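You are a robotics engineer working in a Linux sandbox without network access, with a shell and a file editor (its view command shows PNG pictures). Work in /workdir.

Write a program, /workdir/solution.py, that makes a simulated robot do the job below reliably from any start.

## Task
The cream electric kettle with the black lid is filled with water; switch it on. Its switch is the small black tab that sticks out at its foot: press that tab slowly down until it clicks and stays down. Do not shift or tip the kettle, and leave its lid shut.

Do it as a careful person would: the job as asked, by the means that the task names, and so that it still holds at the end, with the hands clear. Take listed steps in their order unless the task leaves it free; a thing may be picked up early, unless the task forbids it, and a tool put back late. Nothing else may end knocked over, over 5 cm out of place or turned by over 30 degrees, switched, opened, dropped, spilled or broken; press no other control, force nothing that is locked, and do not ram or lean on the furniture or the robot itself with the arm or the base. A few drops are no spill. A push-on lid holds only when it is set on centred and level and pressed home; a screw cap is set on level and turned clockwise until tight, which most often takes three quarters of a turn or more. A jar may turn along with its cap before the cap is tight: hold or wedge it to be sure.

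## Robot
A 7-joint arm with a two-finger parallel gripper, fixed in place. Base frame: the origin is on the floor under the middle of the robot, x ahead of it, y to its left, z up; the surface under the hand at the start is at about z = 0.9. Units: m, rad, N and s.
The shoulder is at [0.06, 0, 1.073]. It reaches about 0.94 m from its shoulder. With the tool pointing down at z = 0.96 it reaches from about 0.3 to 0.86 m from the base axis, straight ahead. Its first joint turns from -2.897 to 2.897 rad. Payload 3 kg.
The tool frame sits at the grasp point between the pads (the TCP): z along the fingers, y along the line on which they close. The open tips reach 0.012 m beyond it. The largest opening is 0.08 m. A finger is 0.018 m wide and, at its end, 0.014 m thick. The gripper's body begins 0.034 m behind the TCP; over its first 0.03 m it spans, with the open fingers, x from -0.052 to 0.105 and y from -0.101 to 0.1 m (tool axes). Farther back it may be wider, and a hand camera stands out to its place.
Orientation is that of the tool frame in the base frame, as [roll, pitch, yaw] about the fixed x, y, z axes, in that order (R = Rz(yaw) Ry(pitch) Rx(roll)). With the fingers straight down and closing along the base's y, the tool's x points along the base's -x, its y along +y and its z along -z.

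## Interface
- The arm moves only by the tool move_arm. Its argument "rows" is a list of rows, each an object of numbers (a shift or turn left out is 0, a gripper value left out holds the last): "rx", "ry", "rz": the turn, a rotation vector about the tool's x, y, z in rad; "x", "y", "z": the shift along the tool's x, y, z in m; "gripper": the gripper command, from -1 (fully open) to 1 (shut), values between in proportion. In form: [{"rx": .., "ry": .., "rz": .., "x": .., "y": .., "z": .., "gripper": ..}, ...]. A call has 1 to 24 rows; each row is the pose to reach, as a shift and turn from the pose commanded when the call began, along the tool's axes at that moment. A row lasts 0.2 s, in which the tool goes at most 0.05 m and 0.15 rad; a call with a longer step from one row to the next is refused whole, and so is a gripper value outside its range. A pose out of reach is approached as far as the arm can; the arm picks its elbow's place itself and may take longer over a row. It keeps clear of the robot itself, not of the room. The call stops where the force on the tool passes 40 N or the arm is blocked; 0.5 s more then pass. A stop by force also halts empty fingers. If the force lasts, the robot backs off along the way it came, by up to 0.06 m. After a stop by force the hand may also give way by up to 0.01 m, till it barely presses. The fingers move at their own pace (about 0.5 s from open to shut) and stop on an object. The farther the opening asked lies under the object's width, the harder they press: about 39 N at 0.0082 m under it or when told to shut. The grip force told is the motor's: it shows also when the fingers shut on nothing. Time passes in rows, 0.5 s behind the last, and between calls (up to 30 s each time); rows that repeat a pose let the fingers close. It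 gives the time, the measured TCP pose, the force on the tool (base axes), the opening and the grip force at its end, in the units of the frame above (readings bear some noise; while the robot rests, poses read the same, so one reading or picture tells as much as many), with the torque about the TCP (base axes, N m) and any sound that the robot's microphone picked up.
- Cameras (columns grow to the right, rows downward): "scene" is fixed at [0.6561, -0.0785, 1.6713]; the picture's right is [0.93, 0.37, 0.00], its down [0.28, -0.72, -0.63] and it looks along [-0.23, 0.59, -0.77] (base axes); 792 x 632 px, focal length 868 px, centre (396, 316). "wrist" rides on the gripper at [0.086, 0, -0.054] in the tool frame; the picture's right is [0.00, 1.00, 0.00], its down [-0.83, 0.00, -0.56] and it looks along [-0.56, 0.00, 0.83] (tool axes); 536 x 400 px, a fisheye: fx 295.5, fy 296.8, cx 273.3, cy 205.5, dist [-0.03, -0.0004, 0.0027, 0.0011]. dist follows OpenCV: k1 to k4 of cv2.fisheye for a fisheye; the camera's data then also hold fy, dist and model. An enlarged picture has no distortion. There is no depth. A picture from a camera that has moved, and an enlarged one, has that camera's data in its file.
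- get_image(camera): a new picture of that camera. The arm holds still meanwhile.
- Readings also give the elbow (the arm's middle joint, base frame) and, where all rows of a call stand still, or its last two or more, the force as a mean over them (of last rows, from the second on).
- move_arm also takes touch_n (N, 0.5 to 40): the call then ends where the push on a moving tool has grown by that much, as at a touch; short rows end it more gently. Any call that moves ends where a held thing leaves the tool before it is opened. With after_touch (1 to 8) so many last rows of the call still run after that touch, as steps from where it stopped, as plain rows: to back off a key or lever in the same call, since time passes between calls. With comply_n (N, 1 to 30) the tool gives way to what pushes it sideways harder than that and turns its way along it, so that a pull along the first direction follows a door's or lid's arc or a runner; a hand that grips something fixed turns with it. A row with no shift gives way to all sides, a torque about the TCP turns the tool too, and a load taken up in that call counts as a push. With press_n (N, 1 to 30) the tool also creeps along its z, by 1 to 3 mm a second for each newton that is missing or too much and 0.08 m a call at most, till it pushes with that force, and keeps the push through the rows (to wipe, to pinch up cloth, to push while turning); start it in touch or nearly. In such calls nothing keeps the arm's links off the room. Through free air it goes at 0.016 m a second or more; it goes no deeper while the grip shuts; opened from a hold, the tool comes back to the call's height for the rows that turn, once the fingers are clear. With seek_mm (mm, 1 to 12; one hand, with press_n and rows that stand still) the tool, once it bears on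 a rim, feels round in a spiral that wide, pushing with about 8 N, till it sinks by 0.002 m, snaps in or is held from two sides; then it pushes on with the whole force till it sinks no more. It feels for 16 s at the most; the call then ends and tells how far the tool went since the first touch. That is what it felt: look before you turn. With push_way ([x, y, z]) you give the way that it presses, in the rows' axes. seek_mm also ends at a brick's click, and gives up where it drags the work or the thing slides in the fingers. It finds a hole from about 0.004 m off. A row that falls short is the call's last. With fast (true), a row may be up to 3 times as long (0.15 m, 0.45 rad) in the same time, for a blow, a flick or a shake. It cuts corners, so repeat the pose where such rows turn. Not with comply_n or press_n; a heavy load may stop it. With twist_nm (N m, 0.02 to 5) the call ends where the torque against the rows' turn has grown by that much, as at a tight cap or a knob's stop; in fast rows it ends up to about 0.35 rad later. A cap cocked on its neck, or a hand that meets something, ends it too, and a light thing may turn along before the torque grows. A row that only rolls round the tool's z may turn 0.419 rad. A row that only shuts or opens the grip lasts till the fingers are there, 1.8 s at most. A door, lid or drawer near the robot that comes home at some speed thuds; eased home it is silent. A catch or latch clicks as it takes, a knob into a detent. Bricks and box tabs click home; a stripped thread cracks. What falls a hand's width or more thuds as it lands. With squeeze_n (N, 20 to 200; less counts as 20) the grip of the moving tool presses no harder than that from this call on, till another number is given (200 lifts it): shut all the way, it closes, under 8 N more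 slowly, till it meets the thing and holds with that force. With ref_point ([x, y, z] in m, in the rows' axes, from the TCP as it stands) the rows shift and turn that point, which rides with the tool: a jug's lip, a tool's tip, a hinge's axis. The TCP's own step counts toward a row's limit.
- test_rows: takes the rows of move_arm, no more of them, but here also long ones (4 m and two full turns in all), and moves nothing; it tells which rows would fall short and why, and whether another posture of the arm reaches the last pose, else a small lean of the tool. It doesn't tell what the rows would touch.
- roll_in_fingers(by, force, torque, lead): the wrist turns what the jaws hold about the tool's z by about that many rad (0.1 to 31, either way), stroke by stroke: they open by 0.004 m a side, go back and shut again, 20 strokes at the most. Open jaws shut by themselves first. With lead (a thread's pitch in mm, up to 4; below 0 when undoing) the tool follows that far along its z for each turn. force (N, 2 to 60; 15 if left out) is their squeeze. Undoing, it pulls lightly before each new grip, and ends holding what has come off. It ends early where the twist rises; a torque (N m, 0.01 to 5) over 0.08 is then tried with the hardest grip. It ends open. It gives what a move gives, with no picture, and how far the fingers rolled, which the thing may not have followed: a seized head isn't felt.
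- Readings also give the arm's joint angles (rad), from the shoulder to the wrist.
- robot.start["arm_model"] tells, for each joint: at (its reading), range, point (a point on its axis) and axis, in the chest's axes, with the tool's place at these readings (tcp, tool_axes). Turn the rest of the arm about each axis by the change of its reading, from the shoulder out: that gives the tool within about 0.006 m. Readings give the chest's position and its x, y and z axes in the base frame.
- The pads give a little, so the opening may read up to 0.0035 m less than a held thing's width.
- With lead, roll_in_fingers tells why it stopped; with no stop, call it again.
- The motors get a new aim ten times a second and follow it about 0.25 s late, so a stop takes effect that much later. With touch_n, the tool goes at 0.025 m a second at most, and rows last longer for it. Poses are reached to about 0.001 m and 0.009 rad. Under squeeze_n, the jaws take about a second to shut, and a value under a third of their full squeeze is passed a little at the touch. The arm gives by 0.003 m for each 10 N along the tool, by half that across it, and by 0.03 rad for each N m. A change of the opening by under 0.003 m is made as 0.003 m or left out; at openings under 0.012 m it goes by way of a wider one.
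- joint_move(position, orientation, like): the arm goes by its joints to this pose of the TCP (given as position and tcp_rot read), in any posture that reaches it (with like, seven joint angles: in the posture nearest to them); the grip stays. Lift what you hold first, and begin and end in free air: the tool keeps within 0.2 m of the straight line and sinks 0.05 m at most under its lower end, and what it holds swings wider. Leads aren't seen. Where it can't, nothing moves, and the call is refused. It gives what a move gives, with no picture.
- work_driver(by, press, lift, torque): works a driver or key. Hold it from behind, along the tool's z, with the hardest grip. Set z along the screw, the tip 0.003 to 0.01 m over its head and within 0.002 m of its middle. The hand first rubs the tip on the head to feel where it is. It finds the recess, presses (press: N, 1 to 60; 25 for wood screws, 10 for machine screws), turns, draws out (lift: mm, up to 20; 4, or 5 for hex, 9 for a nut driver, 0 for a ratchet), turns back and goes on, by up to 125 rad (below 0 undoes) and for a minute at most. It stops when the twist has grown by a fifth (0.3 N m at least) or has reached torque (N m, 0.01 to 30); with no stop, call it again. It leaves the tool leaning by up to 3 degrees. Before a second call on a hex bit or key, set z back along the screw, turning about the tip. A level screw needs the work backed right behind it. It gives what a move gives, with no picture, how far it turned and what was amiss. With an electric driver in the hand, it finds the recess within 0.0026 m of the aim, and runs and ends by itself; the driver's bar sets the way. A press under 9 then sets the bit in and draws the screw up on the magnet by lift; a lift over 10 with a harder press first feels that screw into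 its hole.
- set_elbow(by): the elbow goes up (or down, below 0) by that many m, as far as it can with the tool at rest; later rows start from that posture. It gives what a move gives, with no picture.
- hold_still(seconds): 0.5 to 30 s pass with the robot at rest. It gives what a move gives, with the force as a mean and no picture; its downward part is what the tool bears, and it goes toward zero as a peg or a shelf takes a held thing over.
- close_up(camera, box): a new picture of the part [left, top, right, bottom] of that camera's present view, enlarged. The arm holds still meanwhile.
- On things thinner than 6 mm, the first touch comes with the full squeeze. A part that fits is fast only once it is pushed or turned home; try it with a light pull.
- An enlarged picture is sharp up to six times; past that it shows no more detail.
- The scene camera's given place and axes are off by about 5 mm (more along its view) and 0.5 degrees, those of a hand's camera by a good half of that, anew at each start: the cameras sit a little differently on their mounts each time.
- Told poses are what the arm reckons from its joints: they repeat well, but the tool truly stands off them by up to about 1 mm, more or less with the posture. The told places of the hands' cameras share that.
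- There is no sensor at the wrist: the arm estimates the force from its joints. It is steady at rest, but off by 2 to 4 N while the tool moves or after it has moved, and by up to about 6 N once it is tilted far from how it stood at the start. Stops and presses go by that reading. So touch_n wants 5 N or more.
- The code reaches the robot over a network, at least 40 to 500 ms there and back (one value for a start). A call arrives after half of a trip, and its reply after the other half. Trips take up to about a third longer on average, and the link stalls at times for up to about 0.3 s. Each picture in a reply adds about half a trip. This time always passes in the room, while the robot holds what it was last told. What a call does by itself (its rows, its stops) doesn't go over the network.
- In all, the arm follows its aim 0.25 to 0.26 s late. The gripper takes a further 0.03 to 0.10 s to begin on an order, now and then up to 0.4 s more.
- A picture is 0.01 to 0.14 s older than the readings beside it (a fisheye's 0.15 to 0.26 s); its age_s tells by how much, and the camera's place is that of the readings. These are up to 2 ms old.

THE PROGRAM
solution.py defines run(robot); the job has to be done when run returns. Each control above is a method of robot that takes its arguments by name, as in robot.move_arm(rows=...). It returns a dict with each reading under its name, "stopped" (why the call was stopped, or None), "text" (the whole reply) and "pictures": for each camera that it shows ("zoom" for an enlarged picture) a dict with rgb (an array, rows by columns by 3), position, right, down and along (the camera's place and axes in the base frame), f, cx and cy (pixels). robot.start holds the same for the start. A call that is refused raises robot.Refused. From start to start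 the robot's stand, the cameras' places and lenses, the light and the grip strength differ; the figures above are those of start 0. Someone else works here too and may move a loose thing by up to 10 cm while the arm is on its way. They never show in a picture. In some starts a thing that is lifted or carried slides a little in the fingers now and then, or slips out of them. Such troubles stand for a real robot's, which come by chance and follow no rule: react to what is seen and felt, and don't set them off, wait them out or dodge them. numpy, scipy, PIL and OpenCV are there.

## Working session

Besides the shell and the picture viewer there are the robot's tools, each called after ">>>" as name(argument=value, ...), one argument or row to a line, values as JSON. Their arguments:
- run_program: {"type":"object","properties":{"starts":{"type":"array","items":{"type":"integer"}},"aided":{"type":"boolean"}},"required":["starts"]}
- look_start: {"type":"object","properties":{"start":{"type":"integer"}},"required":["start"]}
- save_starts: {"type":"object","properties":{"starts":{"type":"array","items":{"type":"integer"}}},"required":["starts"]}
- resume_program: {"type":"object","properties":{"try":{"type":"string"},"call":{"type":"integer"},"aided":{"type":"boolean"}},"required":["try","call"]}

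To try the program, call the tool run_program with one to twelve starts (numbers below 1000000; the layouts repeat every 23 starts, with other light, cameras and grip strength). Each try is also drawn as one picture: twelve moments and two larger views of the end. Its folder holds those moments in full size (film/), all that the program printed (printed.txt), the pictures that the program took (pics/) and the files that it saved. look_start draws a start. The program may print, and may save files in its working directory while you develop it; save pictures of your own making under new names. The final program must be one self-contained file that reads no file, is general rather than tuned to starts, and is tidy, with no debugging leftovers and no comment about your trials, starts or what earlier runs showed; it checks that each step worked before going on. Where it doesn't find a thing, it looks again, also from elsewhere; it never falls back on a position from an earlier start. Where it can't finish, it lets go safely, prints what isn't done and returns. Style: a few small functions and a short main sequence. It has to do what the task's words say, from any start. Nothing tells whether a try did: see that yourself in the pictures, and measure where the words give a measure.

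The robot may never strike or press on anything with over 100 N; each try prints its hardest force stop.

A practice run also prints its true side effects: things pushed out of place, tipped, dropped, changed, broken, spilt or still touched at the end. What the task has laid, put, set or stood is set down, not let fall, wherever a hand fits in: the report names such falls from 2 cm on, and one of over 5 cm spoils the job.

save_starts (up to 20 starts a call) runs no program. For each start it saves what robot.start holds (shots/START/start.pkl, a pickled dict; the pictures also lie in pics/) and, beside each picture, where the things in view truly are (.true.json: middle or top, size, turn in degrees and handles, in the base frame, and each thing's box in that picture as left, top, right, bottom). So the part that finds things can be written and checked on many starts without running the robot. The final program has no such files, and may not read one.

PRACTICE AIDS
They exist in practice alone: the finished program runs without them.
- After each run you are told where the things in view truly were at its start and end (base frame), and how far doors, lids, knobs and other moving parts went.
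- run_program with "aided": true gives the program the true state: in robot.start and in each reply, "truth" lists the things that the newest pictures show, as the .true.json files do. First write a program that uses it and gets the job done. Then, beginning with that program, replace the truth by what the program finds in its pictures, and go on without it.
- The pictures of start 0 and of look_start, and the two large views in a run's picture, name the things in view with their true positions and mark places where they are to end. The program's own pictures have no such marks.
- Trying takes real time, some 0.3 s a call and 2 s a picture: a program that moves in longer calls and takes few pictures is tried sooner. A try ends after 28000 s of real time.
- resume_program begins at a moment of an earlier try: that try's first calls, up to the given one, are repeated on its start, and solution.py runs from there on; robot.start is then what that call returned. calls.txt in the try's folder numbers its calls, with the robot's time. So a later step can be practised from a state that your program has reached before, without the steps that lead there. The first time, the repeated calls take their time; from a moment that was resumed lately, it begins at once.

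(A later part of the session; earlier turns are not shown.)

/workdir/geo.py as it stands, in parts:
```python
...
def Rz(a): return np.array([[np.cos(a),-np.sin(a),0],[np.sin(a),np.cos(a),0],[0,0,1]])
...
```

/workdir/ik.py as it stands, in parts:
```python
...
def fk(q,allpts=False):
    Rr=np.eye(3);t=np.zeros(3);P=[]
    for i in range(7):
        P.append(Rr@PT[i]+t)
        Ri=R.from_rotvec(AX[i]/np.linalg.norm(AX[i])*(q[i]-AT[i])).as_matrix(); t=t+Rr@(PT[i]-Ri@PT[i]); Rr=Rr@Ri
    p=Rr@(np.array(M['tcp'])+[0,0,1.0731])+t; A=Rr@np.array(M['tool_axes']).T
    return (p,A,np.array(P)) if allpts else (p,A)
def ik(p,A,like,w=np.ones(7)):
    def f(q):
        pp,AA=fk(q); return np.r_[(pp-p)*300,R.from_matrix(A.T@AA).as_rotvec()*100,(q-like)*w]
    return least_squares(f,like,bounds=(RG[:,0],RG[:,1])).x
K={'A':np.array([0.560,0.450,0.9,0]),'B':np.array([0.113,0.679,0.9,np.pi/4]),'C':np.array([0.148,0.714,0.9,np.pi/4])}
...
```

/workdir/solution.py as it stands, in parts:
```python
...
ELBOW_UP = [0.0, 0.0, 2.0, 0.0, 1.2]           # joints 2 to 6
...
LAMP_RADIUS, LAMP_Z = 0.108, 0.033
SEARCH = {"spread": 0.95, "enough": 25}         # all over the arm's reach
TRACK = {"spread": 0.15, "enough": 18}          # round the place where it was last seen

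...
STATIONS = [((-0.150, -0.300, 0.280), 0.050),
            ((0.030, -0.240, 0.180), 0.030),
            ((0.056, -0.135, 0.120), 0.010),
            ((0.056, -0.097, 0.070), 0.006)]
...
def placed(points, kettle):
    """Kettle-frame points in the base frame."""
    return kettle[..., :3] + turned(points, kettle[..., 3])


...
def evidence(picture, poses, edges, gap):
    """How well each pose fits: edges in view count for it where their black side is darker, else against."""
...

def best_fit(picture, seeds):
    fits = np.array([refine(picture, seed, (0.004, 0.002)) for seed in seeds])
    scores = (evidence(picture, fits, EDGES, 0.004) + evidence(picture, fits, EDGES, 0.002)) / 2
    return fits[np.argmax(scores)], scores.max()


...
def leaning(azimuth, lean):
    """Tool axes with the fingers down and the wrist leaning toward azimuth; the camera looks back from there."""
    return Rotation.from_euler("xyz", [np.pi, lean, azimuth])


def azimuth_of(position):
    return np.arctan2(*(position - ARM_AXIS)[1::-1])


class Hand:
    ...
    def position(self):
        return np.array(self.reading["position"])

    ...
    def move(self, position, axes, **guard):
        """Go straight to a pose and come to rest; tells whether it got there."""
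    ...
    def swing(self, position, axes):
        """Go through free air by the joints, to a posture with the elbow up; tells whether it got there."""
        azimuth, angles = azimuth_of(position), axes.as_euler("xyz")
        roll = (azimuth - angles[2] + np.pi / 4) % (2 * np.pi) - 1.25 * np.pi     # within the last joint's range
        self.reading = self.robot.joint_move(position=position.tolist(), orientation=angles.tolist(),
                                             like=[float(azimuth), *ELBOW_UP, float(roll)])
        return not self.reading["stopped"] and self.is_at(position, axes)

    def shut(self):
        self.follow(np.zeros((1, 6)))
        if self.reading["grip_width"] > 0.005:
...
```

>>> run_program(
  starts=[19,25,4],
  aided=true,
)

```text
start 19: the program ran to its end; ended at 103 s after 59 calls; force stops 0; side effects: none; picture: runs/011_start19/film.png
truly, at the start (base frame, m): kettle switch middle [0.256, 0.685, 0.938], turned to -0.0 degrees (shut 0.0, open 14.0); spoon middle [-0.054, 0.662, 0.992], turned -45.0 degrees; utensil crock middle [-0.06, 0.668, 0.965], turned -45.0 degrees; kettle lid middle [0.15, 0.717, 1.115], turned to -0.0 degrees (shut 0.0, open 82.0)
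truly, at the end (base frame, m): kettle switch middle [0.255, 0.686, 0.928], turned to 14.0 degrees (shut 0.0, open 14.0); kettle base plug middle [0.387, 0.798, 1.04], turned -45.0 degrees; kettle lid middle [0.15, 0.717, 1.115], turned to -0.0 degrees (shut 0.0, open 82.0); kettle middle [0.17, 0.736, 1.014], turned 45.0 degrees; kettle base cord middle [0.328, 0.787, 0.926]; kettle base middle [0.15, 0.713, 0.911], turned -45.0 degrees; spoon middle [-0.054, 0.662, 0.992], turned -45.0 degrees; utensil crock middle [-0.06, 0.668, 0.965], turned -45.0 degrees
truly, parts that move: kettle switch turns from 0 (shut) to 14 (open) degrees: -0 at the start, -0 to 14 on the way, 14 at the end; kettle lid turns from 0 (shut) to 82 (open) degrees: -0 at the start, -0 to -0 on the way, -0 at the end
   found scene None [0.149 0.717 0.899 0.766]
   FAKE [-0.068  0.073  0.    -0.11 ]
   kettle [0.149  0.7137 0.9003 0.7661]
   kettle [0.149  0.7133 0.9    0.7701]
   FAKE [-0.076 -0.025  0.     0.291]
   kettle [0.1506 0.7112 0.9023 0.797 ]
   kettle [0.1506 0.7102 0.902  0.797 ]
   kettle [0.1495 0.7119 0.9013 0.7923]
Setback: the kettle is too far off to follow at close range.
   found scene None [0.149 0.717 0.899 0.765]
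   kettle [0.149  0.7133 0.9007 0.7694]
   kettle [0.15   0.7113 0.902  0.7927]
   kettle [0.15   0.7113 0.9013 0.7974]
   kettle [0.151  0.71   0.9017 0.8174]
   lamp 83.0 111.0
Setback: the tab's lamp is not lit.
   found scene None [0.151 0.717 0.902 0.758]
   kettle [0.149  0.7137 0.9007 0.7694]
   kettle [0.1503 0.7107 0.902  0.7927]
   kettle [0.1513 0.7097 0.9023 0.8098]
   kettle [0.1513 0.7103 0.902  0.809 ]
   96.5 [0.2599, 0.6831, 0.9511] [0.866, 0.581, 0.4, 1.695, 0.405, 0.747, -1.478] None click
   lamp 247.0 111.0
The kettle is on: its tab stays down and its lamp is lit.

start 25: the program ran to its end; ended at 113 s after 66 calls; force stops 0; side effects: none; picture: runs/011_start25/film.png
truly, at the start (base frame, m): kettle switch middle [0.256, 0.685, 0.938], turned to -0.0 degrees (shut 0.0, open 14.0)
truly, at the end (base frame, m): kettle switch middle [0.255, 0.685, 0.928], turned to 14.0 degrees (shut 0.0, open 14.0); dishwasher wall switch middle [0.498, 0.682, 1.143], turned to 7.0 degrees (shut -7.0, open 7.0); kettle base plug middle [0.388, 0.798, 1.04], turned -45.0 degrees; kettle lid middle [0.151, 0.717, 1.115], turned to -0.0 degrees (shut 0.0, open 82.0); kettle middle [0.171, 0.736, 1.014], turned 45.0 degrees; kettle base cord middle [0.328, 0.787, 0.926]; kettle base middle [0.15, 0.713, 0.911], turned -45.0 degrees; spoon middle [-0.054, 0.662, 0.992], turned -45.0 degrees; utensil crock middle [-0.06, 0.668, 0.965], turned -45.0 degrees
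truly, parts that move: kettle switch turns from 0 (shut) to 14 (open) degrees: -0 at the start, -0 to 14 on the way, 14 at the end; dishwasher wall switch turns from -7 (shut) to 7 (open) degrees: 7 at the start, 7 to 7 on the way, 7 at the end; kettle lid turns from 0 (shut) to 82 (open) degrees: -0 at the start, -0 to -0 on the way, -0 at the end
   found wrist 1.1 [0.152 0.71  0.897 0.773]
   FAKE [0.1   0.003 0.    0.18 ]
   kettle [0.1513 0.713  0.8983 0.7836]
   kettle [0.15   0.7146 0.897  0.7723]
   FAKE [ 0.066 -0.045  0.    -0.084]
   kettle [0.1525 0.7108 0.8977 0.7887]
   kettle [0.1532 0.7088 0.8993 0.8054]
   kettle [0.1508 0.7122 0.8973 0.7843]
Setback: the kettle is too far off to follow at close range.
   found wrist None [0.15  0.715 0.898 0.773]
   kettle [0.1503 0.7147 0.8973 0.7709]
   kettle [0.1523 0.7103 0.8987 0.7967]
   kettle [0.1513 0.712  0.8973 0.7847]
   kettle [0.1563 0.7113 0.8983 0.7647]
   lamp 108.0 140.0
Setback: the tab's lamp is not lit.
   found wrist None [0.15  0.715 0.897 0.769]
   kettle [0.1507 0.7147 0.897  0.7654]
   kettle [0.1533 0.7093 0.8993 0.8007]
   kettle [0.1513 0.712  0.897  0.7894]
   kettle [0.1523 0.7127 0.897  0.7654]
   106.4 [0.2596, 0.6843, 0.9501] [0.864, 0.581, 0.405, 1.702, 0.4, 0.728, -1.457] None click
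   lamp 254.0 143.0
The kettle is on: its tab stays down and its lamp is lit.

start 4: the program ran to its end; ended at 81 s after 53 calls; force stops 1, the hardest at 47 N; side effects: spur rocker1 was changed; picture: runs/011_start4/film.png
truly, at the start (base frame, m): kettle switch middle [0.221, 0.65, 0.938], turned to -0.0 degrees (shut 0.0, open 14.0); dishwasher wall switch middle [0.463, 0.647, 1.143], turned to 7.0 degrees (shut -7.0, open 7.0)
truly, at the end (base frame, m): kettle switch middle [0.22, 0.65, 0.928], turned to 14.0 degrees (shut 0.0, open 14.0); dishwasher wall switch middle [0.463, 0.647, 1.143], turned to -7.0 degrees (shut -7.0, open 7.0); kettle base plug middle [0.352, 0.762, 1.04], turned -45.0 degrees; kettle lid middle [0.115, 0.682, 1.115], turned to -0.0 degrees (shut 0.0, open 82.0); kettle middle [0.135, 0.701, 1.014], turned 45.0 degrees; kettle base cord middle [0.293, 0.752, 0.926]; kettle base middle [0.115, 0.677, 0.911], turned -45.0 degrees; spoon middle [-0.09, 0.627, 0.992], turned -45.0 degrees; utensil crock middle [-0.095, 0.633, 0.965], turned -45.0 degrees
truly, parts that move: kettle switch turns from 0 (shut) to 14 (open) degrees: -0 at the start, -0 to 14 on the way, 14 at the end; dishwasher wall switch turns from -7 (shut) to 7 (open) degrees: 7 at the start, -7 to 7 on the way, -7 at the end; kettle lid turns from 0 (shut) to 82 (open) degrees: -0 at the start, -0 to -0 on the way, -0 at the end
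   found scene None [0.101 0.678 0.905 0.783]
   FAKE [-0.014 -0.099  0.    -0.2  ]
   kettle [0.117  0.6727 0.9007 0.7723]
   kettle [0.117  0.6754 0.901  0.7756]
   FAKE [0.063 0.049 0.    0.251]
Setback: the hand was stopped on its way to the kettle.
   found scene None [0.102 0.678 0.905 0.751]
   kettle [0.1167 0.673  0.9017 0.7767]
   kettle [0.1187 0.6723 0.9023 0.7923]
   kettle [0.116  0.6747 0.9017 0.7916]
   kettle [0.1173 0.6733 0.903  0.8068]
   lamp 65.0 97.0
Setback: the tab's lamp is not lit.
   found scene None [0.101 0.677 0.906 0.723]
   kettle [0.116  0.6743 0.902  0.7759]
   kettle [0.1173 0.6733 0.9023 0.7912]
   kettle [0.1167 0.6757 0.902  0.7694]
   kettle [0.1173 0.673  0.9027 0.805 ]
   75.4 [0.2252, 0.6448, 0.9505] [0.778, 0.457, 0.513, 1.927, 0.438, 0.621, -1.459] None click
   lamp 221.0 96.0
The kettle is on: its tab stays down and its lamp is lit.
```

View /workdir/runs/011_start4/film.png

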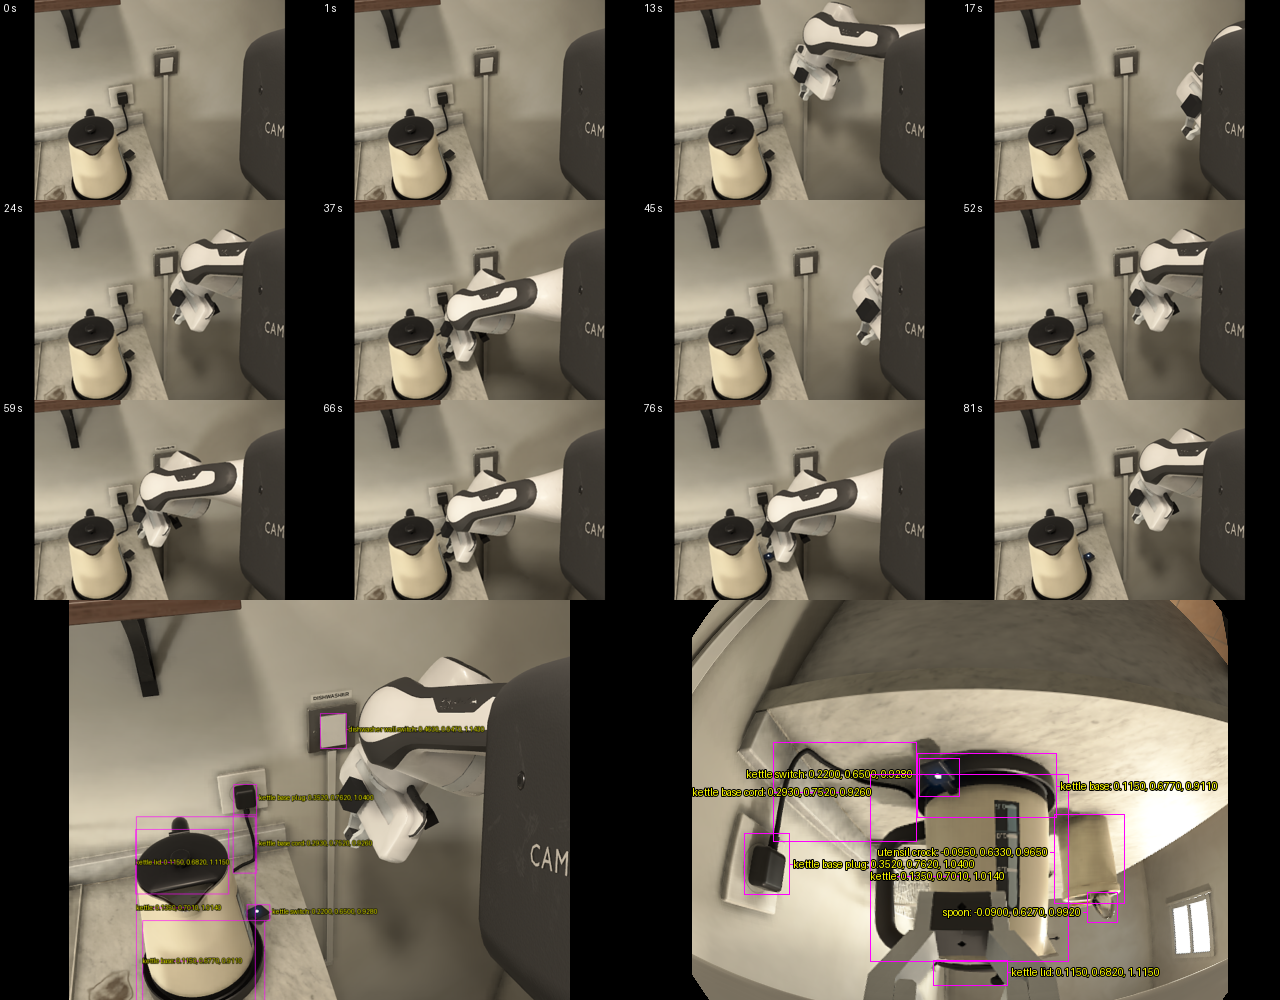

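```bash
cd /workdir && cp main_v3.py solution.py && head -14 runs/011_start4/calls.txt && cat > ik3.py <<'E'
from ik import *
sw=np.array([0.225,-0.27,0.243])
def like(p,A):
    az=S.azimuth_of(p); yaw=np.arctan2(A[1,0],A[0,0]); return np.array([az,0,0,2,0,1.2,(az-yaw+np.pi/4)%(2*np.pi)-1.25*np.pi])
k=K['B']
for nm,kk,sts in (('true',k,S.STATIONS),('faked',k+[0.063+.004,0.049-.004,0,0.241],S.STATIONS[1:2])):
    for st,_ in sts:
        p=S.placed(st,kk);A=S.leaning(kk[3]-np.pi/2,S.LEAN).as_matrix();q=ik(p,A,like(p,A));_,_,P=fk(q,True)
        box=np.array([p+A@[x,y,z] for x in (-0.052,0.105) for y in (-.1,.1) for z in (-0.034,-0.11)])
        loc=lambda X:(X-k[:3])@Rz(k[3])
        print(nm,st,'gripper box max x %.3f'%loc(box)[:,0].max(),'wrist pts',loc(P[[4,6]]).ravel())
E
python ik3.py
```

```text
1 1.1 s move_arm
2 1.2 s get_image
3 6.5 s joint_move
4 6.5 s get_image
5 9.5 s joint_move
6 9.6 s get_image
7 13.3 s joint_move
8 16.1 s move_arm
9 16.8 s move_arm
10 16.9 s get_image
11 20.5 s joint_move
12 20.6 s get_image
13 23.6 s joint_move
14 23.7 s get_image
true (-0.15, -0.3, 0.28) gripper box max x -0.050 wrist pts [-0.24 -0.41  0.45 -0.15 -0.35  0.37]
true (0.03, -0.24, 0.18) gripper box max x 0.130 wrist pts [-0.06 -0.34  0.36  0.03 -0.29  0.27]
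true (0.056, -0.135, 0.12) gripper box max x 0.156 wrist pts [-0.03 -0.24  0.3   0.06 -0.18  0.21]
true (0.056, -0.097, 0.07) gripper box max x 0.156 wrist pts [-0.03 -0.2   0.25  0.06 -0.15  0.16]
faked (0.03, -0.24, 0.18) gripper box max x 0.298 wrist pts [ 0.1  -0.35  0.37  0.18 -0.29  0.27]
```

```bash
cd /workdir && grep -v '# DEBUG' main_v3.py > solution.py && python - <<'E'
s=open('solution.py').read()
def rep(a,b):
    global s
    assert s.count(a)==1,a
    s=s.replace(a,b)
rep('''        self.reading = self.robot.joint_move(position=position.tolist(), orientation=angles.tolist(),
                                             like=[float(azimuth), *ELBOW_UP, float(roll)])
''','''        try:
            self.reading = self.robot.joint_move(position=position.tolist(), orientation=angles.tolist(),
                                                 like=[float(azimuth), *ELBOW_UP, float(roll)])
        except self.robot.Refused:
            return self.move(position, axes)
''')
rep('''def best_fit(picture, seeds):
''','''def best_fit(picture, seeds):
    """The best pose that these seeds lead to, with its evidence."""
''')
rep('''SEARCH = {"spread": 0.95, "enough": 25}         # all over the arm's reach
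TRACK = {"spread": 0.15, "enough": 18}          # round the place where it was last seen''','''SEARCH = {"spread": 0.95, "enough": 25}        # all over the arm's reach
TRACK = {"spread": 0.15, "enough": 18}         # round the place where it was last seen''')
open('solution.py','w').write(s)
E
python -c "import solution"; awk 'length>120' solution.py; sed -n '1,32p;125,300p' solution.py
```

```text
"""Switch the electric kettle on: find it, come in low from the side, press its tab, check its lamp."""
import itertools

import numpy as np
from scipy.ndimage import map_coordinates, maximum_filter
from scipy.spatial.transform import Rotation

UP = np.array([0.0, 0.0, 1.0])
COUNTER_Z = 0.9
ARM_AXIS = np.array([0.06, 0.0, COUNTER_Z])
ELBOW_UP = [0.0, 0.0, 2.0, 0.0, 1.2]           # joints 2 to 6

# A kettle pose is (x, y, z, yaw). Its frame: origin on the counter under its axis, x toward the handle.
YAW = np.array([0.0, 0.0, 0.0, 1.0])
FOOT_Z, RIM_Z = 0.0315, 0.212
GAUGE_ANGLE, TAB_ANGLE = np.radians([-100, -60])
LAMP_RADIUS, LAMP_Z = 0.108, 0.033
SEARCH = {"spread": 0.95, "enough": 25}        # all over the arm's reach
TRACK = {"spread": 0.15, "enough": 18}         # round the place where it was last seen

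# Places of the TCP in the kettle's frame, from far to near, each with the error that is put up with
# there. They come down beside the kettle, clear of whatever hangs over it; the last is over the tab.
STATIONS = [((-0.150, -0.300, 0.280), 0.050),
            ((0.030, -0.240, 0.180), 0.030),
            ((0.056, -0.135, 0.120), 0.010),
            ((0.056, -0.097, 0.070), 0.006)]
LEAN = np.radians(30)                          # keeps the gripper's body off the kettle
PRESS_STEP, PRESS_DEPTH = 0.0015, 0.033
PRESS_FORCES = (6, 7, 8, 10)                   # one per attempt, too little to tip the kettle


class Setback(Exception):
    unseen = hidden(edges[:, 0], turned(picture["position"] - poses[..., :3], -poses[..., 3]))
    return np.nansum(np.where(unseen, 0, np.tanh(1.5 * (light - dark)) - 0.2), axis=1)


def refine(picture, pose, gaps):
    """Climb from a pose to the best fit nearby, comparing across ever narrower gaps."""
    steps = np.array(list(itertools.product((0, -1, 1), repeat=4))) * [1, 1, 1, 12] / 3
    for gap in gaps:
        for _ in range(20):
            best = np.argmax(evidence(picture, pose + gap * steps, EDGES, gap))
            if best == 0:
                break
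            pose = pose + gap * steps[best]
    return pose


def rough_poses(picture, around, spread):
    """The likeliest spots on the counter within spread of a place, each with its likeliest yaw."""
    offsets = np.arange(-spread, spread, 0.01)
    grid = np.array([(around[0] + dx, around[1] + dy, COUNTER_Z, 0) for dx in offsets for dy in offsets])
    score = np.concatenate([evidence(picture, part, ROUND_EDGES[::2], 0.008) for part in np.array_split(grid, 8)])
    peaks = maximum_filter(score.reshape(len(offsets), -1), 3).ravel() == score
    for spot in grid[np.argsort(-score * peaks)[:6]]:
        poses = spot + np.outer(np.radians(np.arange(0, 360, 3)), YAW)
        yield refine(picture, poses[np.argmax(evidence(picture, poses, EDGES, 0.008))], (0.008,))


def best_fit(picture, seeds):
    """The best pose that these seeds lead to, with its evidence."""
    fits = np.array([refine(picture, seed, (0.004, 0.002)) for seed in seeds])
    scores = (evidence(picture, fits, EDGES, 0.004) + evidence(picture, fits, EDGES, 0.002)) / 2
    return fits[np.argmax(scores)], scores.max()


def locate(picture, guess, spread, enough):
    """The kettle's pose within spread of a guess, or None without enough evidence of it."""
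    pose, _ = best_fit(picture, [guess, *rough_poses(picture, guess, spread)])
    pose, score = best_fit(picture, pose + np.outer(np.radians([-10, -5, 0, 5, 10]), YAW))
    return refine(picture, pose, (0.001,)) if score > enough else None


def shoot(robot, camera):
    return robot.get_image(camera=camera)["pictures"][camera]


def lamp_is_lit(picture, kettle):
    """While the tab is latched down, the blue-white lamp on it outshines the cream body above."""
    offsets = np.arange(-0.009, 0.0091, 0.001)
    tab = LAMP_RADIUS * outward(TAB_ANGLE) + [(dx, dy, LAMP_Z) for dx in offsets for dy in offsets]
    body = body_radius(0.08) * outward(TAB_ANGLE + np.radians([-20, -10, 0])) + 0.08 * UP
    tab, body = (sample(picture, picture["rgb"][..., 2].astype(float), placed(part, kettle)) for part in (tab, body))
    return np.percentile(tab, 96) > min(1.3 * np.median(body), 220)


# ---- Moving

def leaning(azimuth, lean):
    """Tool axes with the fingers down and the wrist leaning toward azimuth; the camera looks back from there."""
    return Rotation.from_euler("xyz", [np.pi, lean, azimuth])


def azimuth_of(position):
    return np.arctan2(*(position - ARM_AXIS)[1::-1])


class Hand:
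    """The shut gripper, with its last readings and the stations that it came in by."""

    def __init__(self, robot):
        self.robot, self.reading, self.trail = robot, robot.start, []

    @property
    def position(self):
        return np.array(self.reading["position"])

    @property
    def axes(self):
        return Rotation.from_euler("xyz", self.reading["tcp_rot"])

    def is_at(self, position, axes):
        return np.linalg.norm(position - self.position) < 0.006 and (self.axes.inv() * axes).magnitude() < 0.05

    def follow(self, steps, **guard):
        """Run steps (shift and turn) as rows; tells whether nothing stopped them."""
        rows = [dict(zip(("x", "y", "z", "rx", "ry", "rz"), map(float, step)), gripper=1.0) for step in steps]
        self.reading = self.robot.move_arm(rows=rows, **guard)
        return not self.reading["stopped"]

    def move(self, position, axes, **guard):
        """Go straight to a pose and come to rest; tells whether it got there."""
        for _ in range(3):
            shift = self.axes.inv().apply(position - self.position)
            turn = (self.axes.inv() * axes).as_rotvec()
            count = int(max(np.linalg.norm(shift) / 0.03, np.linalg.norm(turn) / 0.12)) + 1
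            shares = np.minimum(np.arange(1, count + 2) / count, 1)[:24]
            if not self.follow(np.outer(shares, [*shift, *turn]), **guard):
                return False
            if self.is_at(position, axes):
                return True
        return False

    def swing(self, position, axes):
        """Go through free air by the joints, to a posture with the elbow up; tells whether it got there."""
        azimuth, angles = azimuth_of(position), axes.as_euler("xyz")
        roll = (azimuth - angles[2] + np.pi / 4) % (2 * np.pi) - 1.25 * np.pi     # within the last joint's range
        try:
            self.reading = self.robot.joint_move(position=position.tolist(), orientation=angles.tolist(),
                                                 like=[float(azimuth), *ELBOW_UP, float(roll)])
        except self.robot.Refused:
            return self.move(position, axes)
        return not self.reading["stopped"] and self.is_at(position, axes)

    def shut(self):
        self.follow(np.zeros((1, 6)))
        if self.reading["grip_width"] > 0.005:
            raise Setback("the fingers did not shut")

    def withdraw(self, station):
        """Go back out the way it came, as far as the station of that number."""
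        while len(self.trail) > station:
            self.move(*self.trail.pop())


# ---- The job

def find_kettle(hand):
    """Look from where the hand is, then with the hand drawn in, facing outward and to each side."""
    azimuth = azimuth_of(hand.position)
    perch = ARM_AXIS + 0.40 * outward(azimuth) + 0.32 * UP
    for turn in (None, 0.0, 1.1, -1.1):
        if turn is not None and not hand.swing(perch, leaning(azimuth + np.pi + turn, np.radians(20))):
            raise Setback("the hand was stopped while looking round")
        for camera in ("scene", "wrist"):
            kettle = locate(shoot(hand.robot, camera), np.append(ARM_AXIS, 0), **SEARCH)
            if kettle is not None:
                return kettle
    raise Setback("the kettle was not found")


def approach(hand, kettle, station, tolerance):
    """Go to a station and look again there; follow the kettle if it is not where it was thought to be."""
    near = np.hypot(*station[:2]) < 0.2
    for _ in range(4):
        goal = placed(station, kettle), leaning(kettle[3] - np.pi / 2, LEAN)
        if not (hand.move(*goal, touch_n=10) if near else hand.swing(*goal)):
            raise Setback("the hand was stopped on its way to the kettle")
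        kettle = locate(shoot(hand.robot, "wrist"), kettle, **TRACK)
        if kettle is None:
            raise Setback("the kettle was lost from view")
        error = np.linalg.norm(placed(station, kettle) - goal[0])
        if error < tolerance:
            hand.trail.append(goal)
            return kettle
        if near and error > 0.03:
            raise Setback("the kettle is too far off to follow at close range")
    raise Setback("the kettle's place did not settle")


def press_tab(hand, force):
    """Creep straight down until the tab clicks, or bears that force."""
    rest = hand.reading["ft_force"][2]
    step = [*hand.axes.inv().apply(-PRESS_STEP * UP), 0, 0, 0]
    for _ in range(round(PRESS_DEPTH / PRESS_STEP)):
        free = hand.follow([step], touch_n=force)
        if "click" in str(hand.reading.get("heard")) or not free or hand.reading["ft_force"][2] - rest > force:
            return


def check_switched_on(robot, kettle):
    """With the hand away, the tab has to stay down, which its lamp shows."""
    robot.hold_still(seconds=1)
    picture = shoot(robot, "wrist")
    if not lamp_is_lit(picture, refine(picture, kettle, (0.004, 0.002))):
        raise Setback("the tab's lamp is not lit")
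```

>>> run_program(
  starts=[101,102,103,104,105,106,107,108,109,110,111,112],
)

```text
start 101: the program ran to its end; ended at 40 s after 29 calls; force stops 0; side effects: none; picture: runs/012_start101/film.png
truly, at the start (base frame, m): kettle switch middle [0.221, 0.65, 0.938], turned to -0.0 degrees (shut 0.0, open 14.0); kettle lid middle [0.115, 0.682, 1.115], turned to -0.0 degrees (shut 0.0, open 82.0); kettle middle [0.135, 0.701, 1.014], turned 45.0 degrees; dishwasher wall switch middle [0.463, 0.647, 1.143], turned to 7.0 degrees (shut -7.0, open 7.0); spoon middle [-0.09, 0.627, 0.992], turned -45.0 degrees; kettle base plug middle [0.352, 0.762, 1.04], turned -45.0 degrees; kettle base middle [0.115, 0.677, 0.911], turned -45.0 degrees; utensil crock middle [-0.095, 0.633, 0.965], turned -45.0 degrees
truly, at the end (base frame, m): kettle switch middle [0.22, 0.65, 0.928], turned to 14.0 degrees (shut 0.0, open 14.0); dishwasher wall switch middle [0.463, 0.647, 1.143], turned to 7.0 degrees (shut -7.0, open 7.0); kettle base plug middle [0.352, 0.762, 1.04], turned -45.0 degrees; kettle lid middle [0.115, 0.682, 1.115], turned to -0.0 degrees (shut 0.0, open 82.0); kettle middle [0.135, 0.701, 1.014], turned 45.0 degrees; kettle base cord middle [0.293, 0.752, 0.926]; kettle base middle [0.115, 0.677, 0.911], turned -45.0 degrees; spoon middle [-0.09, 0.627, 0.992], turned -45.0 degrees; utensil crock middle [-0.095, 0.633, 0.965], turned -45.0 degrees
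truly, parts that move: kettle switch turns from 0 (shut) to 14 (open) degrees: -0 at the start, -0 to 14 on the way, 14 at the end; kettle lid turns from 0 (shut) to 82 (open) degrees: -0 at the start, -0 to -0 on the way, -0 at the end; dishwasher wall switch turns from -7 (shut) to 7 (open) degrees: 7 at the start, 7 to 7 on the way, 7 at the end
The kettle is on: its tab stays down and its lamp is lit.

start 102: the program ran to its end; ended at 59 s after 35 calls; force stops 0; side effects: none; picture: runs/012_start102/film.png
truly, at the start (base frame, m): kettle switch middle [0.256, 0.685, 0.938], turned to -0.0 degrees (shut 0.0, open 14.0)
truly, at the end (base frame, m): kettle switch middle [0.255, 0.685, 0.928], turned to 14.0 degrees (shut 0.0, open 14.0); dishwasher wall switch middle [0.498, 0.682, 1.143], turned to 7.0 degrees (shut -7.0, open 7.0); kettle base plug middle [0.388, 0.798, 1.04], turned -45.0 degrees; kettle lid middle [0.151, 0.717, 1.115], turned to -0.0 degrees (shut 0.0, open 82.0); kettle middle [0.171, 0.736, 1.014], turned 45.0 degrees; kettle base cord middle [0.328, 0.787, 0.926]; kettle base middle [0.15, 0.713, 0.911], turned -45.0 degrees; spoon middle [-0.054, 0.662, 0.992], turned -45.0 degrees; utensil crock middle [-0.06, 0.668, 0.965], turned -45.0 degrees
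truly, parts that move: kettle switch turns from 0 (shut) to 14 (open) degrees: -0 at the start, -0 to 14 on the way, 14 at the end; dishwasher wall switch turns from -7 (shut) to 7 (open) degrees: 7 at the start, 7 to 7 on the way, 7 at the end; kettle lid turns from 0 (shut) to 82 (open) degrees: -0 at the start, -0 to -0 on the way, -0 at the end
The kettle is on: its tab stays down and its lamp is lit.

start 103: the program ran to its end; ended at 51 s after 31 calls; force stops 0; side effects: none; picture: runs/012_start103/film.png
truly, at the start (base frame, m): kettle switch middle [0.22, 0.65, 0.938], turned to -0.0 degrees (shut 0.0, open 14.0); spoon middle [-0.09, 0.627, 0.992], turned -45.0 degrees; kettle lid middle [0.115, 0.682, 1.115], turned to -0.0 degrees (shut 0.0, open 82.0); utensil crock middle [-0.096, 0.633, 0.965], turned -45.0 degrees; kettle middle [0.135, 0.701, 1.014], turned 45.0 degrees
truly, at the end (base frame, m): kettle switch middle [0.219, 0.65, 0.928], turned to 14.0 degrees (shut 0.0, open 14.0); kettle base plug middle [0.352, 0.762, 1.04], turned -45.0 degrees; kettle lid middle [0.115, 0.682, 1.115], turned to -0.0 degrees (shut 0.0, open 82.0); kettle middle [0.135, 0.701, 1.014], turned 45.0 degrees; kettle base cord middle [0.293, 0.752, 0.926]; kettle base middle [0.114, 0.677, 0.911], turned -45.0 degrees; spoon middle [-0.09, 0.627, 0.992], turned -45.0 degrees; utensil crock middle [-0.096, 0.633, 0.965], turned -45.0 degrees
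truly, parts that move: kettle switch turns from 0 (shut) to 14 (open) degrees: -0 at the start, -0 to 14 on the way, 14 at the end; kettle lid turns from 0 (shut) to 82 (open) degrees: -0 at the start, -0 to -0 on the way, -0 at the end; dishwasher wall switch turns from -7 (shut) to 7 (open) degrees: 7 at the start, 7 to 7 on the way, 7 at the end
The kettle is on: its tab stays down and its lamp is lit.

start 104: the program ran to its end; ended at 57 s after 31 calls; force stops 0; side effects: none; picture: runs/012_start104/film.png
truly, at the start (base frame, m): kettle switch middle [0.256, 0.685, 0.938], turned to -0.0 degrees (shut 0.0, open 14.0); kettle lid middle [0.151, 0.717, 1.115], turned to -0.0 degrees (shut 0.0, open 82.0); kettle middle [0.171, 0.736, 1.014], turned 45.0 degrees; spoon middle [-0.054, 0.662, 0.992], turned -45.0 degrees; dishwasher wall switch middle [0.498, 0.682, 1.143], turned to 7.0 degrees (shut -7.0, open 7.0); kettle base middle [0.15, 0.713, 0.911], turned -45.0 degrees; kettle base plug middle [0.388, 0.798, 1.04], turned -45.0 degrees; utensil crock middle [-0.06, 0.668, 0.965], turned -45.0 degrees; kettle base cord middle [0.328, 0.787, 0.926]
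truly, at the end (base frame, m): kettle switch middle [0.255, 0.685, 0.928], turned to 14.0 degrees (shut 0.0, open 14.0); dishwasher wall switch middle [0.498, 0.682, 1.143], turned to 7.0 degrees (shut -7.0, open 7.0); kettle base plug middle [0.388, 0.798, 1.04], turned -45.0 degrees; kettle lid middle [0.151, 0.717, 1.115], turned to -0.0 degrees (shut 0.0, open 82.0); kettle middle [0.171, 0.736, 1.014], turned 45.0 degrees; kettle base cord middle [0.328, 0.787, 0.926]; kettle base middle [0.15, 0.713, 0.911], turned -45.0 degrees; spoon middle [-0.054, 0.662, 0.992], turned -45.0 degrees; utensil crock middle [-0.06, 0.668, 0.965], turned -45.0 degrees
truly, parts that move: kettle switch turns from 0 (shut) to 14 (open) degrees: -0 at the start, -0 to 14 on the way, 14 at the end; kettle lid turns from 0 (shut) to 82 (open) degrees: -0 at the start, -0 to -0 on the way, -0 at the end; dishwasher wall switch turns from -7 (shut) to 7 (open) degrees: 7 at the start, 7 to 7 on the way, 7 at the end
The kettle is on: its tab stays down and its lamp is lit.

start 105: the program ran to its end; ended at 42 s after 32 calls; force stops 0; side effects: none; picture: runs/012_start105/film.png
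truly, at the start (base frame, m): kettle switch middle [0.221, 0.65, 0.938], turned to -0.0 degrees (shut 0.0, open 14.0); kettle lid middle [0.115, 0.682, 1.115], turned to -0.0 degrees (shut 0.0, open 82.0); dishwasher wall switch middle [0.463, 0.647, 1.143], turned to 7.0 degrees (shut -7.0, open 7.0); kettle middle [0.135, 0.701, 1.014], turned 45.0 degrees; spoon middle [-0.09, 0.627, 0.992], turned -45.0 degrees; kettle base plug middle [0.352, 0.762, 1.04], turned -45.0 degrees; kettle base middle [0.115, 0.677, 0.911], turned -45.0 degrees; utensil crock middle [-0.095, 0.633, 0.965], turned -45.0 degrees
truly, at the end (base frame, m): kettle switch middle [0.22, 0.65, 0.928], turned to 14.0 degrees (shut 0.0, open 14.0); kettle base plug middle [0.352, 0.762, 1.04], turned -45.0 degrees; kettle lid middle [0.115, 0.682, 1.115], turned to -0.0 degrees (shut 0.0, open 82.0); kettle middle [0.135, 0.701, 1.014], turned 45.0 degrees; kettle base cord middle [0.293, 0.752, 0.926]; kettle base middle [0.115, 0.677, 0.911], turned -45.0 degrees; spoon middle [-0.09, 0.627, 0.992], turned -45.0 degrees; utensil crock middle [-0.095, 0.633, 0.965], turned -45.0 degrees
truly, parts that move: kettle switch turns from 0 (shut) to 14 (open) degrees: -0 at the start, -0 to 14 on the way, 14 at the end; kettle lid turns from 0 (shut) to 82 (open) degrees: -0 at the start, -0 to -0 on the way, -0 at the end; dishwasher wall switch turns from -7 (shut) to 7 (open) degrees: 7 at the start, 7 to 7 on the way, 7 at the end
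The kettle is on: its tab stays down and its lamp is lit.

start 106: the program ran to its end; ended at 48 s after 26 calls; force stops 0; side effects: none; picture: runs/012_start106/film.png
truly, at the start (base frame, m): kettle switch middle [0.256, 0.685, 0.938], turned to -0.0 degrees (shut 0.0, open 14.0); kettle lid middle [0.151, 0.717, 1.115], turned to -0.0 degrees (shut 0.0, open 82.0); dishwasher wall switch middle [0.498, 0.682, 1.143], turned to 7.0 degrees (shut -7.0, open 7.0); kettle middle [0.171, 0.736, 1.014], turned 45.0 degrees; spoon middle [-0.054, 0.662, 0.992], turned -45.0 degrees; kettle base plug middle [0.388, 0.798, 1.04], turned -45.0 degrees; kettle base middle [0.15, 0.713, 0.911], turned -45.0 degrees
truly, at the end (base frame, m): kettle switch middle [0.255, 0.685, 0.928], turned to 14.0 degrees (shut 0.0, open 14.0); kettle base plug middle [0.388, 0.798, 1.04], turned -45.0 degrees; kettle lid middle [0.151, 0.717, 1.115], turned to -0.0 degrees (shut 0.0, open 82.0); kettle middle [0.171, 0.736, 1.014], turned 45.0 degrees; kettle base cord middle [0.328, 0.787, 0.926]; kettle base middle [0.15, 0.713, 0.911], turned -45.0 degrees; spoon middle [-0.054, 0.662, 0.992], turned -45.0 degrees; utensil crock middle [-0.06, 0.668, 0.965], turned -45.0 degrees
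truly, parts that move: kettle switch turns from 0 (shut) to 14 (open) degrees: -0 at the start, -0 to 14 on the way, 14 at the end; kettle lid turns from 0 (shut) to 82 (open) degrees: -0 at the start, -0 to -0 on the way, -0 at the end; dishwasher wall switch turns from -7 (shut) to 7 (open) degrees: 7 at the start, 7 to 7 on the way, 7 at the end
The kettle is on: its tab stays down and its lamp is lit.

start 107: the program ran to its end; ended at 42 s after 30 calls; force stops 0; side effects: none; picture: runs/012_start107/film.png
truly, at the start (base frame, m): kettle switch middle [0.221, 0.65, 0.938], turned to -0.0 degrees (shut 0.0, open 14.0); dishwasher wall switch middle [0.463, 0.647, 1.143], turned to 7.0 degrees (shut -7.0, open 7.0)
truly, at the end (base frame, m): kettle switch middle [0.22, 0.65, 0.928], turned to 14.0 degrees (shut 0.0, open 14.0); dishwasher wall switch middle [0.463, 0.647, 1.143], turned to 7.0 degrees (shut -7.0, open 7.0); kettle base plug middle [0.352, 0.762, 1.04], turned -45.0 degrees; kettle lid middle [0.115, 0.682, 1.115], turned to -0.0 degrees (shut 0.0, open 82.0); kettle middle [0.135, 0.701, 1.014], turned 45.0 degrees; kettle base cord middle [0.293, 0.752, 0.926]; kettle base middle [0.115, 0.677, 0.911], turned -45.0 degrees; spoon middle [-0.09, 0.627, 0.992], turned -45.0 degrees; utensil crock middle [-0.095, 0.633, 0.965], turned -45.0 degrees
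truly, parts that move: kettle switch turns from 0 (shut) to 14 (open) degrees: -0 at the start, -0 to 14 on the way, 14 at the end; dishwasher wall switch turns from -7 (shut) to 7 (open) degrees: 7 at the start, 7 to 7 on the way, 7 at the end; kettle lid turns from 0 (shut) to 82 (open) degrees: -0 at the start, -0 to -0 on the way, -0 at the end
The kettle is on: its tab stays down and its lamp is lit.

start 108: the program ran to its end; ended at 41 s after 27 calls; force stops 0; side effects: none; picture: runs/012_start108/film.png
truly, at the start (base frame, m): kettle switch middle [0.256, 0.685, 0.938], turned to -0.0 degrees (shut 0.0, open 14.0); kettle lid middle [0.151, 0.717, 1.115], turned to -0.0 degrees (shut 0.0, open 82.0); dishwasher wall switch middle [0.498, 0.682, 1.143], turned to 7.0 degrees (shut -7.0, open 7.0)
truly, at the end (base frame, m): kettle switch middle [0.255, 0.685, 0.928], turned to 14.0 degrees (shut 0.0, open 14.0); dishwasher wall switch middle [0.498, 0.682, 1.143], turned to 7.0 degrees (shut -7.0, open 7.0); kettle base plug middle [0.388, 0.798, 1.04], turned -45.0 degrees; kettle lid middle [0.151, 0.717, 1.115], turned to -0.0 degrees (shut 0.0, open 82.0); kettle middle [0.171, 0.736, 1.014], turned 45.0 degrees; kettle base cord middle [0.328, 0.787, 0.926]; kettle base middle [0.15, 0.713, 0.911], turned -45.0 degrees; spoon middle [-0.054, 0.662, 0.992], turned -45.0 degrees; utensil crock middle [-0.06, 0.668, 0.965], turned -45.0 degrees
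truly, parts that move: kettle switch turns from 0 (shut) to 14 (open) degrees: -0 at the start, -0 to 14 on the way, 14 at the end; kettle lid turns from 0 (shut) to 82 (open) degrees: -0 at the start, -0 to -0 on the way, -0 at the end; dishwasher wall switch turns from -7 (shut) to 7 (open) degrees: 7 at the start, 7 to 7 on the way, 7 at the end
The kettle is on: its tab stays down and its lamp is lit.

start 109: the program ran to its end; ended at 29 s after 24 calls; force stops 0; side effects: none; picture: runs/012_start109/film.png
truly, at the start (base frame, m): kettle switch middle [0.256, 0.685, 0.938], turned to -0.0 degrees (shut 0.0, open 14.0); spoon middle [-0.054, 0.662, 0.992], turned -45.0 degrees; utensil crock middle [-0.06, 0.668, 0.965], turned -45.0 degrees
truly, at the end (base frame, m): kettle switch middle [0.256, 0.685, 0.938], turned to -0.0 degrees (shut 0.0, open 14.0); spoon middle [-0.054, 0.662, 0.992], turned -45.0 degrees; utensil crock middle [-0.06, 0.668, 0.965], turned -45.0 degrees; kettle lid middle [0.151, 0.717, 1.115], turned to -0.0 degrees (shut 0.0, open 82.0)
truly, parts that move: kettle switch turns from 0 (shut) to 14 (open) degrees: -0 at the start, -0 to -0 on the way, -0 at the end; kettle lid turns from 0 (shut) to 82 (open) degrees: -0 at the start, -0 to -0 on the way, -0 at the end
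Setback: the hand was stopped on its way to the kettle.
Setback: the hand was stopped on its way to the kettle.
Setback: the hand was stopped on its way to the kettle.
Setback: the hand was stopped on its way to the kettle.
Not done: the kettle could not be seen to be switched on.

start 110: the program ran to its end; ended at 40 s after 28 calls; force stops 0; side effects: none; picture: runs/012_start110/film.png
truly, at the start (base frame, m): kettle switch middle [0.256, 0.685, 0.938], turned to -0.0 degrees (shut 0.0, open 14.0); kettle lid middle [0.151, 0.717, 1.115], turned to -0.0 degrees (shut 0.0, open 82.0); spoon middle [-0.054, 0.662, 0.992], turned -45.0 degrees; kettle middle [0.171, 0.736, 1.014], turned 45.0 degrees; dishwasher wall switch middle [0.498, 0.682, 1.143], turned to 7.0 degrees (shut -7.0, open 7.0)
truly, at the end (base frame, m): kettle switch middle [0.255, 0.685, 0.928], turned to 14.0 degrees (shut 0.0, open 14.0); kettle base plug middle [0.388, 0.798, 1.04], turned -45.0 degrees; kettle lid middle [0.151, 0.717, 1.115], turned to -0.0 degrees (shut 0.0, open 82.0); kettle middle [0.171, 0.736, 1.014], turned 45.0 degrees; kettle base cord middle [0.328, 0.787, 0.926]; kettle base middle [0.15, 0.713, 0.911], turned -45.0 degrees; spoon middle [-0.054, 0.662, 0.992], turned -45.0 degrees; utensil crock middle [-0.06, 0.668, 0.965], turned -45.0 degrees
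truly, parts that move: kettle switch turns from 0 (shut) to 14 (open) degrees: -0 at the start, -0 to 14 on the way, 14 at the end; kettle lid turns from 0 (shut) to 82 (open) degrees: -0 at the start, -0 to -0 on the way, -0 at the end; dishwasher wall switch turns from -7 (shut) to 7 (open) degrees: 7 at the start, 7 to 7 on the way, 7 at the end
The kettle is on: its tab stays down and its lamp is lit.

start 111: the program ran to its end; ended at 47 s after 30 calls; force stops 0; side effects: none; picture: runs/012_start111/film.png
truly, at the start (base frame, m): kettle switch middle [0.256, 0.685, 0.938], turned to -0.0 degrees (shut 0.0, open 14.0); kettle lid middle [0.151, 0.717, 1.115], turned to -0.0 degrees (shut 0.0, open 82.0); spoon middle [-0.054, 0.662, 0.992], turned -45.0 degrees; kettle middle [0.171, 0.736, 1.014], turned 45.0 degrees; dishwasher wall switch middle [0.498, 0.682, 1.143], turned to 7.0 degrees (shut -7.0, open 7.0); kettle base middle [0.15, 0.713, 0.911], turned -45.0 degrees; utensil crock middle [-0.06, 0.668, 0.965], turned -45.0 degrees
truly, at the end (base frame, m): kettle switch middle [0.255, 0.685, 0.928], turned to 14.0 degrees (shut 0.0, open 14.0); dishwasher wall switch middle [0.498, 0.682, 1.143], turned to 7.0 degrees (shut -7.0, open 7.0); kettle base plug middle [0.388, 0.798, 1.04], turned -45.0 degrees; kettle lid middle [0.151, 0.717, 1.115], turned to -0.0 degrees (shut 0.0, open 82.0); kettle middle [0.171, 0.736, 1.014], turned 45.0 degrees; kettle base cord middle [0.328, 0.787, 0.926]; kettle base middle [0.15, 0.713, 0.911], turned -45.0 degrees; spoon middle [-0.054, 0.662, 0.992], turned -45.0 degrees; utensil crock middle [-0.06, 0.668, 0.965], turned -45.0 degrees
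truly, parts that move: kettle switch turns from 0 (shut) to 14 (open) degrees: -0 at the start, -0 to 14 on the way, 14 at the end; kettle lid turns from 0 (shut) to 82 (open) degrees: -0 at the start, -0 to -0 on the way, -0 at the end; dishwasher wall switch turns from -7 (shut) to 7 (open) degrees: 7 at the start, 7 to 7 on the way, 7 at the end
The kettle is on: its tab stays down and its lamp is lit.

start 112: the program ran to its end; ended at 40 s after 30 calls; force stops 0; side effects: none; picture: runs/012_start112/film.png
truly, at the start (base frame, m): kettle switch middle [0.256, 0.685, 0.938], turned to -0.0 degrees (shut 0.0, open 14.0); kettle lid middle [0.151, 0.717, 1.115], turned to -0.0 degrees (shut 0.0, open 82.0); dishwasher wall switch middle [0.498, 0.682, 1.143], turned to 7.0 degrees (shut -7.0, open 7.0); kettle middle [0.171, 0.736, 1.014], turned 45.0 degrees; kettle base plug middle [0.388, 0.798, 1.04], turned -45.0 degrees; kettle base middle [0.15, 0.713, 0.911], turned -45.0 degrees
truly, at the end (base frame, m): kettle switch middle [0.255, 0.685, 0.928], turned to 14.0 degrees (shut 0.0, open 14.0); dishwasher wall switch middle [0.498, 0.682, 1.143], turned to 7.0 degrees (shut -7.0, open 7.0); kettle base plug middle [0.388, 0.798, 1.04], turned -45.0 degrees; kettle lid middle [0.151, 0.717, 1.115], turned to -0.0 degrees (shut 0.0, open 82.0); kettle middle [0.171, 0.736, 1.014], turned 45.0 degrees; kettle base cord middle [0.328, 0.787, 0.926]; kettle base middle [0.15, 0.713, 0.911], turned -45.0 degrees; spoon middle [-0.054, 0.662, 0.992], turned -45.0 degrees; utensil crock middle [-0.06, 0.668, 0.965], turned -45.0 degrees
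truly, parts that move: kettle switch turns from 0 (shut) to 14 (open) degrees: -0 at the start, -0 to 14 on the way, 14 at the end; kettle lid turns from 0 (shut) to 82 (open) degrees: -0 at the start, -0 to -0 on the way, -0 at the end; dishwasher wall switch turns from -7 (shut) to 7 (open) degrees: 7 at the start, 7 to 7 on the way, 7 at the end
The kettle is on: its tab stays down and its lamp is lit.
```

```bash
cd /workdir && cat runs/012_start109/calls.txt; ls runs/012_start109/pics
```

```text
1 1.2 s move_arm
2 1.5 s get_image
3 6.7 s move_arm
4 7.8 s move_arm
5 8.8 s move_arm
6 9.8 s move_arm
7 10.0 s get_image
8 13.6 s move_arm
9 14.7 s move_arm
10 15.6 s move_arm
11 16.6 s move_arm
12 16.9 s get_image
13 20.4 s move_arm
14 21.5 s move_arm
15 22.5 s move_arm
16 23.5 s move_arm
17 23.8 s get_image
18 27.3 s move_arm
19 28.3 s move_arm
20 29.3 s move_arm
000_scene.json
000_scene.png
000_wrist.json
000_wrist.png
002_scene.json
002_scene.png
009_scene.json
009_scene.png
016_scene.json
016_scene.png
023_scene.json
023_scene.png
```

View /workdir/runs/012_start109/film.png

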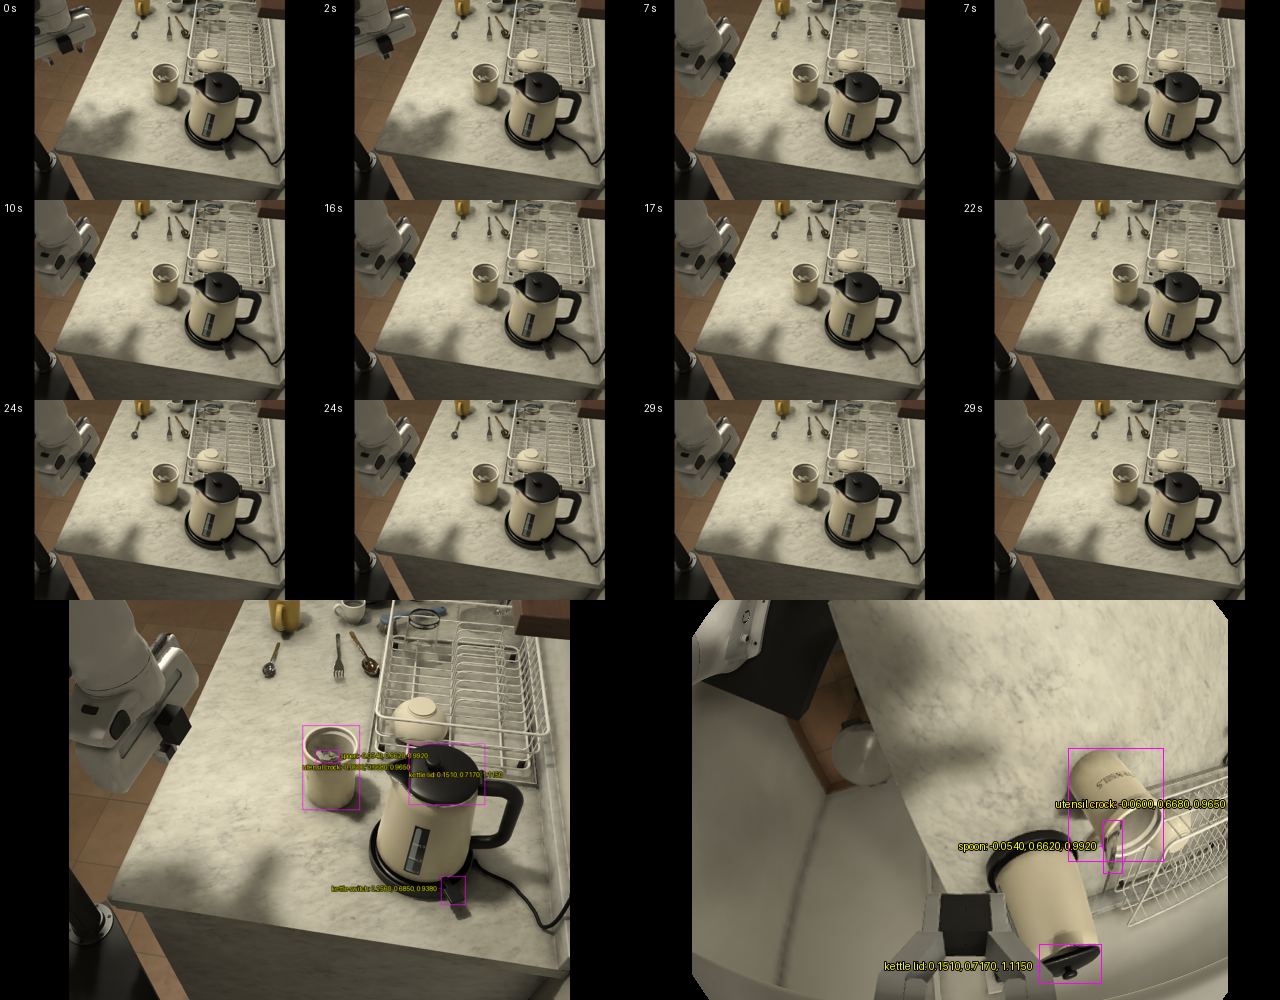

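>>> save_starts(
  starts=[109],
)

```text
shots/109: start.pkl, pics/000_scene.true.json, pics/000_wrist.true.json
```

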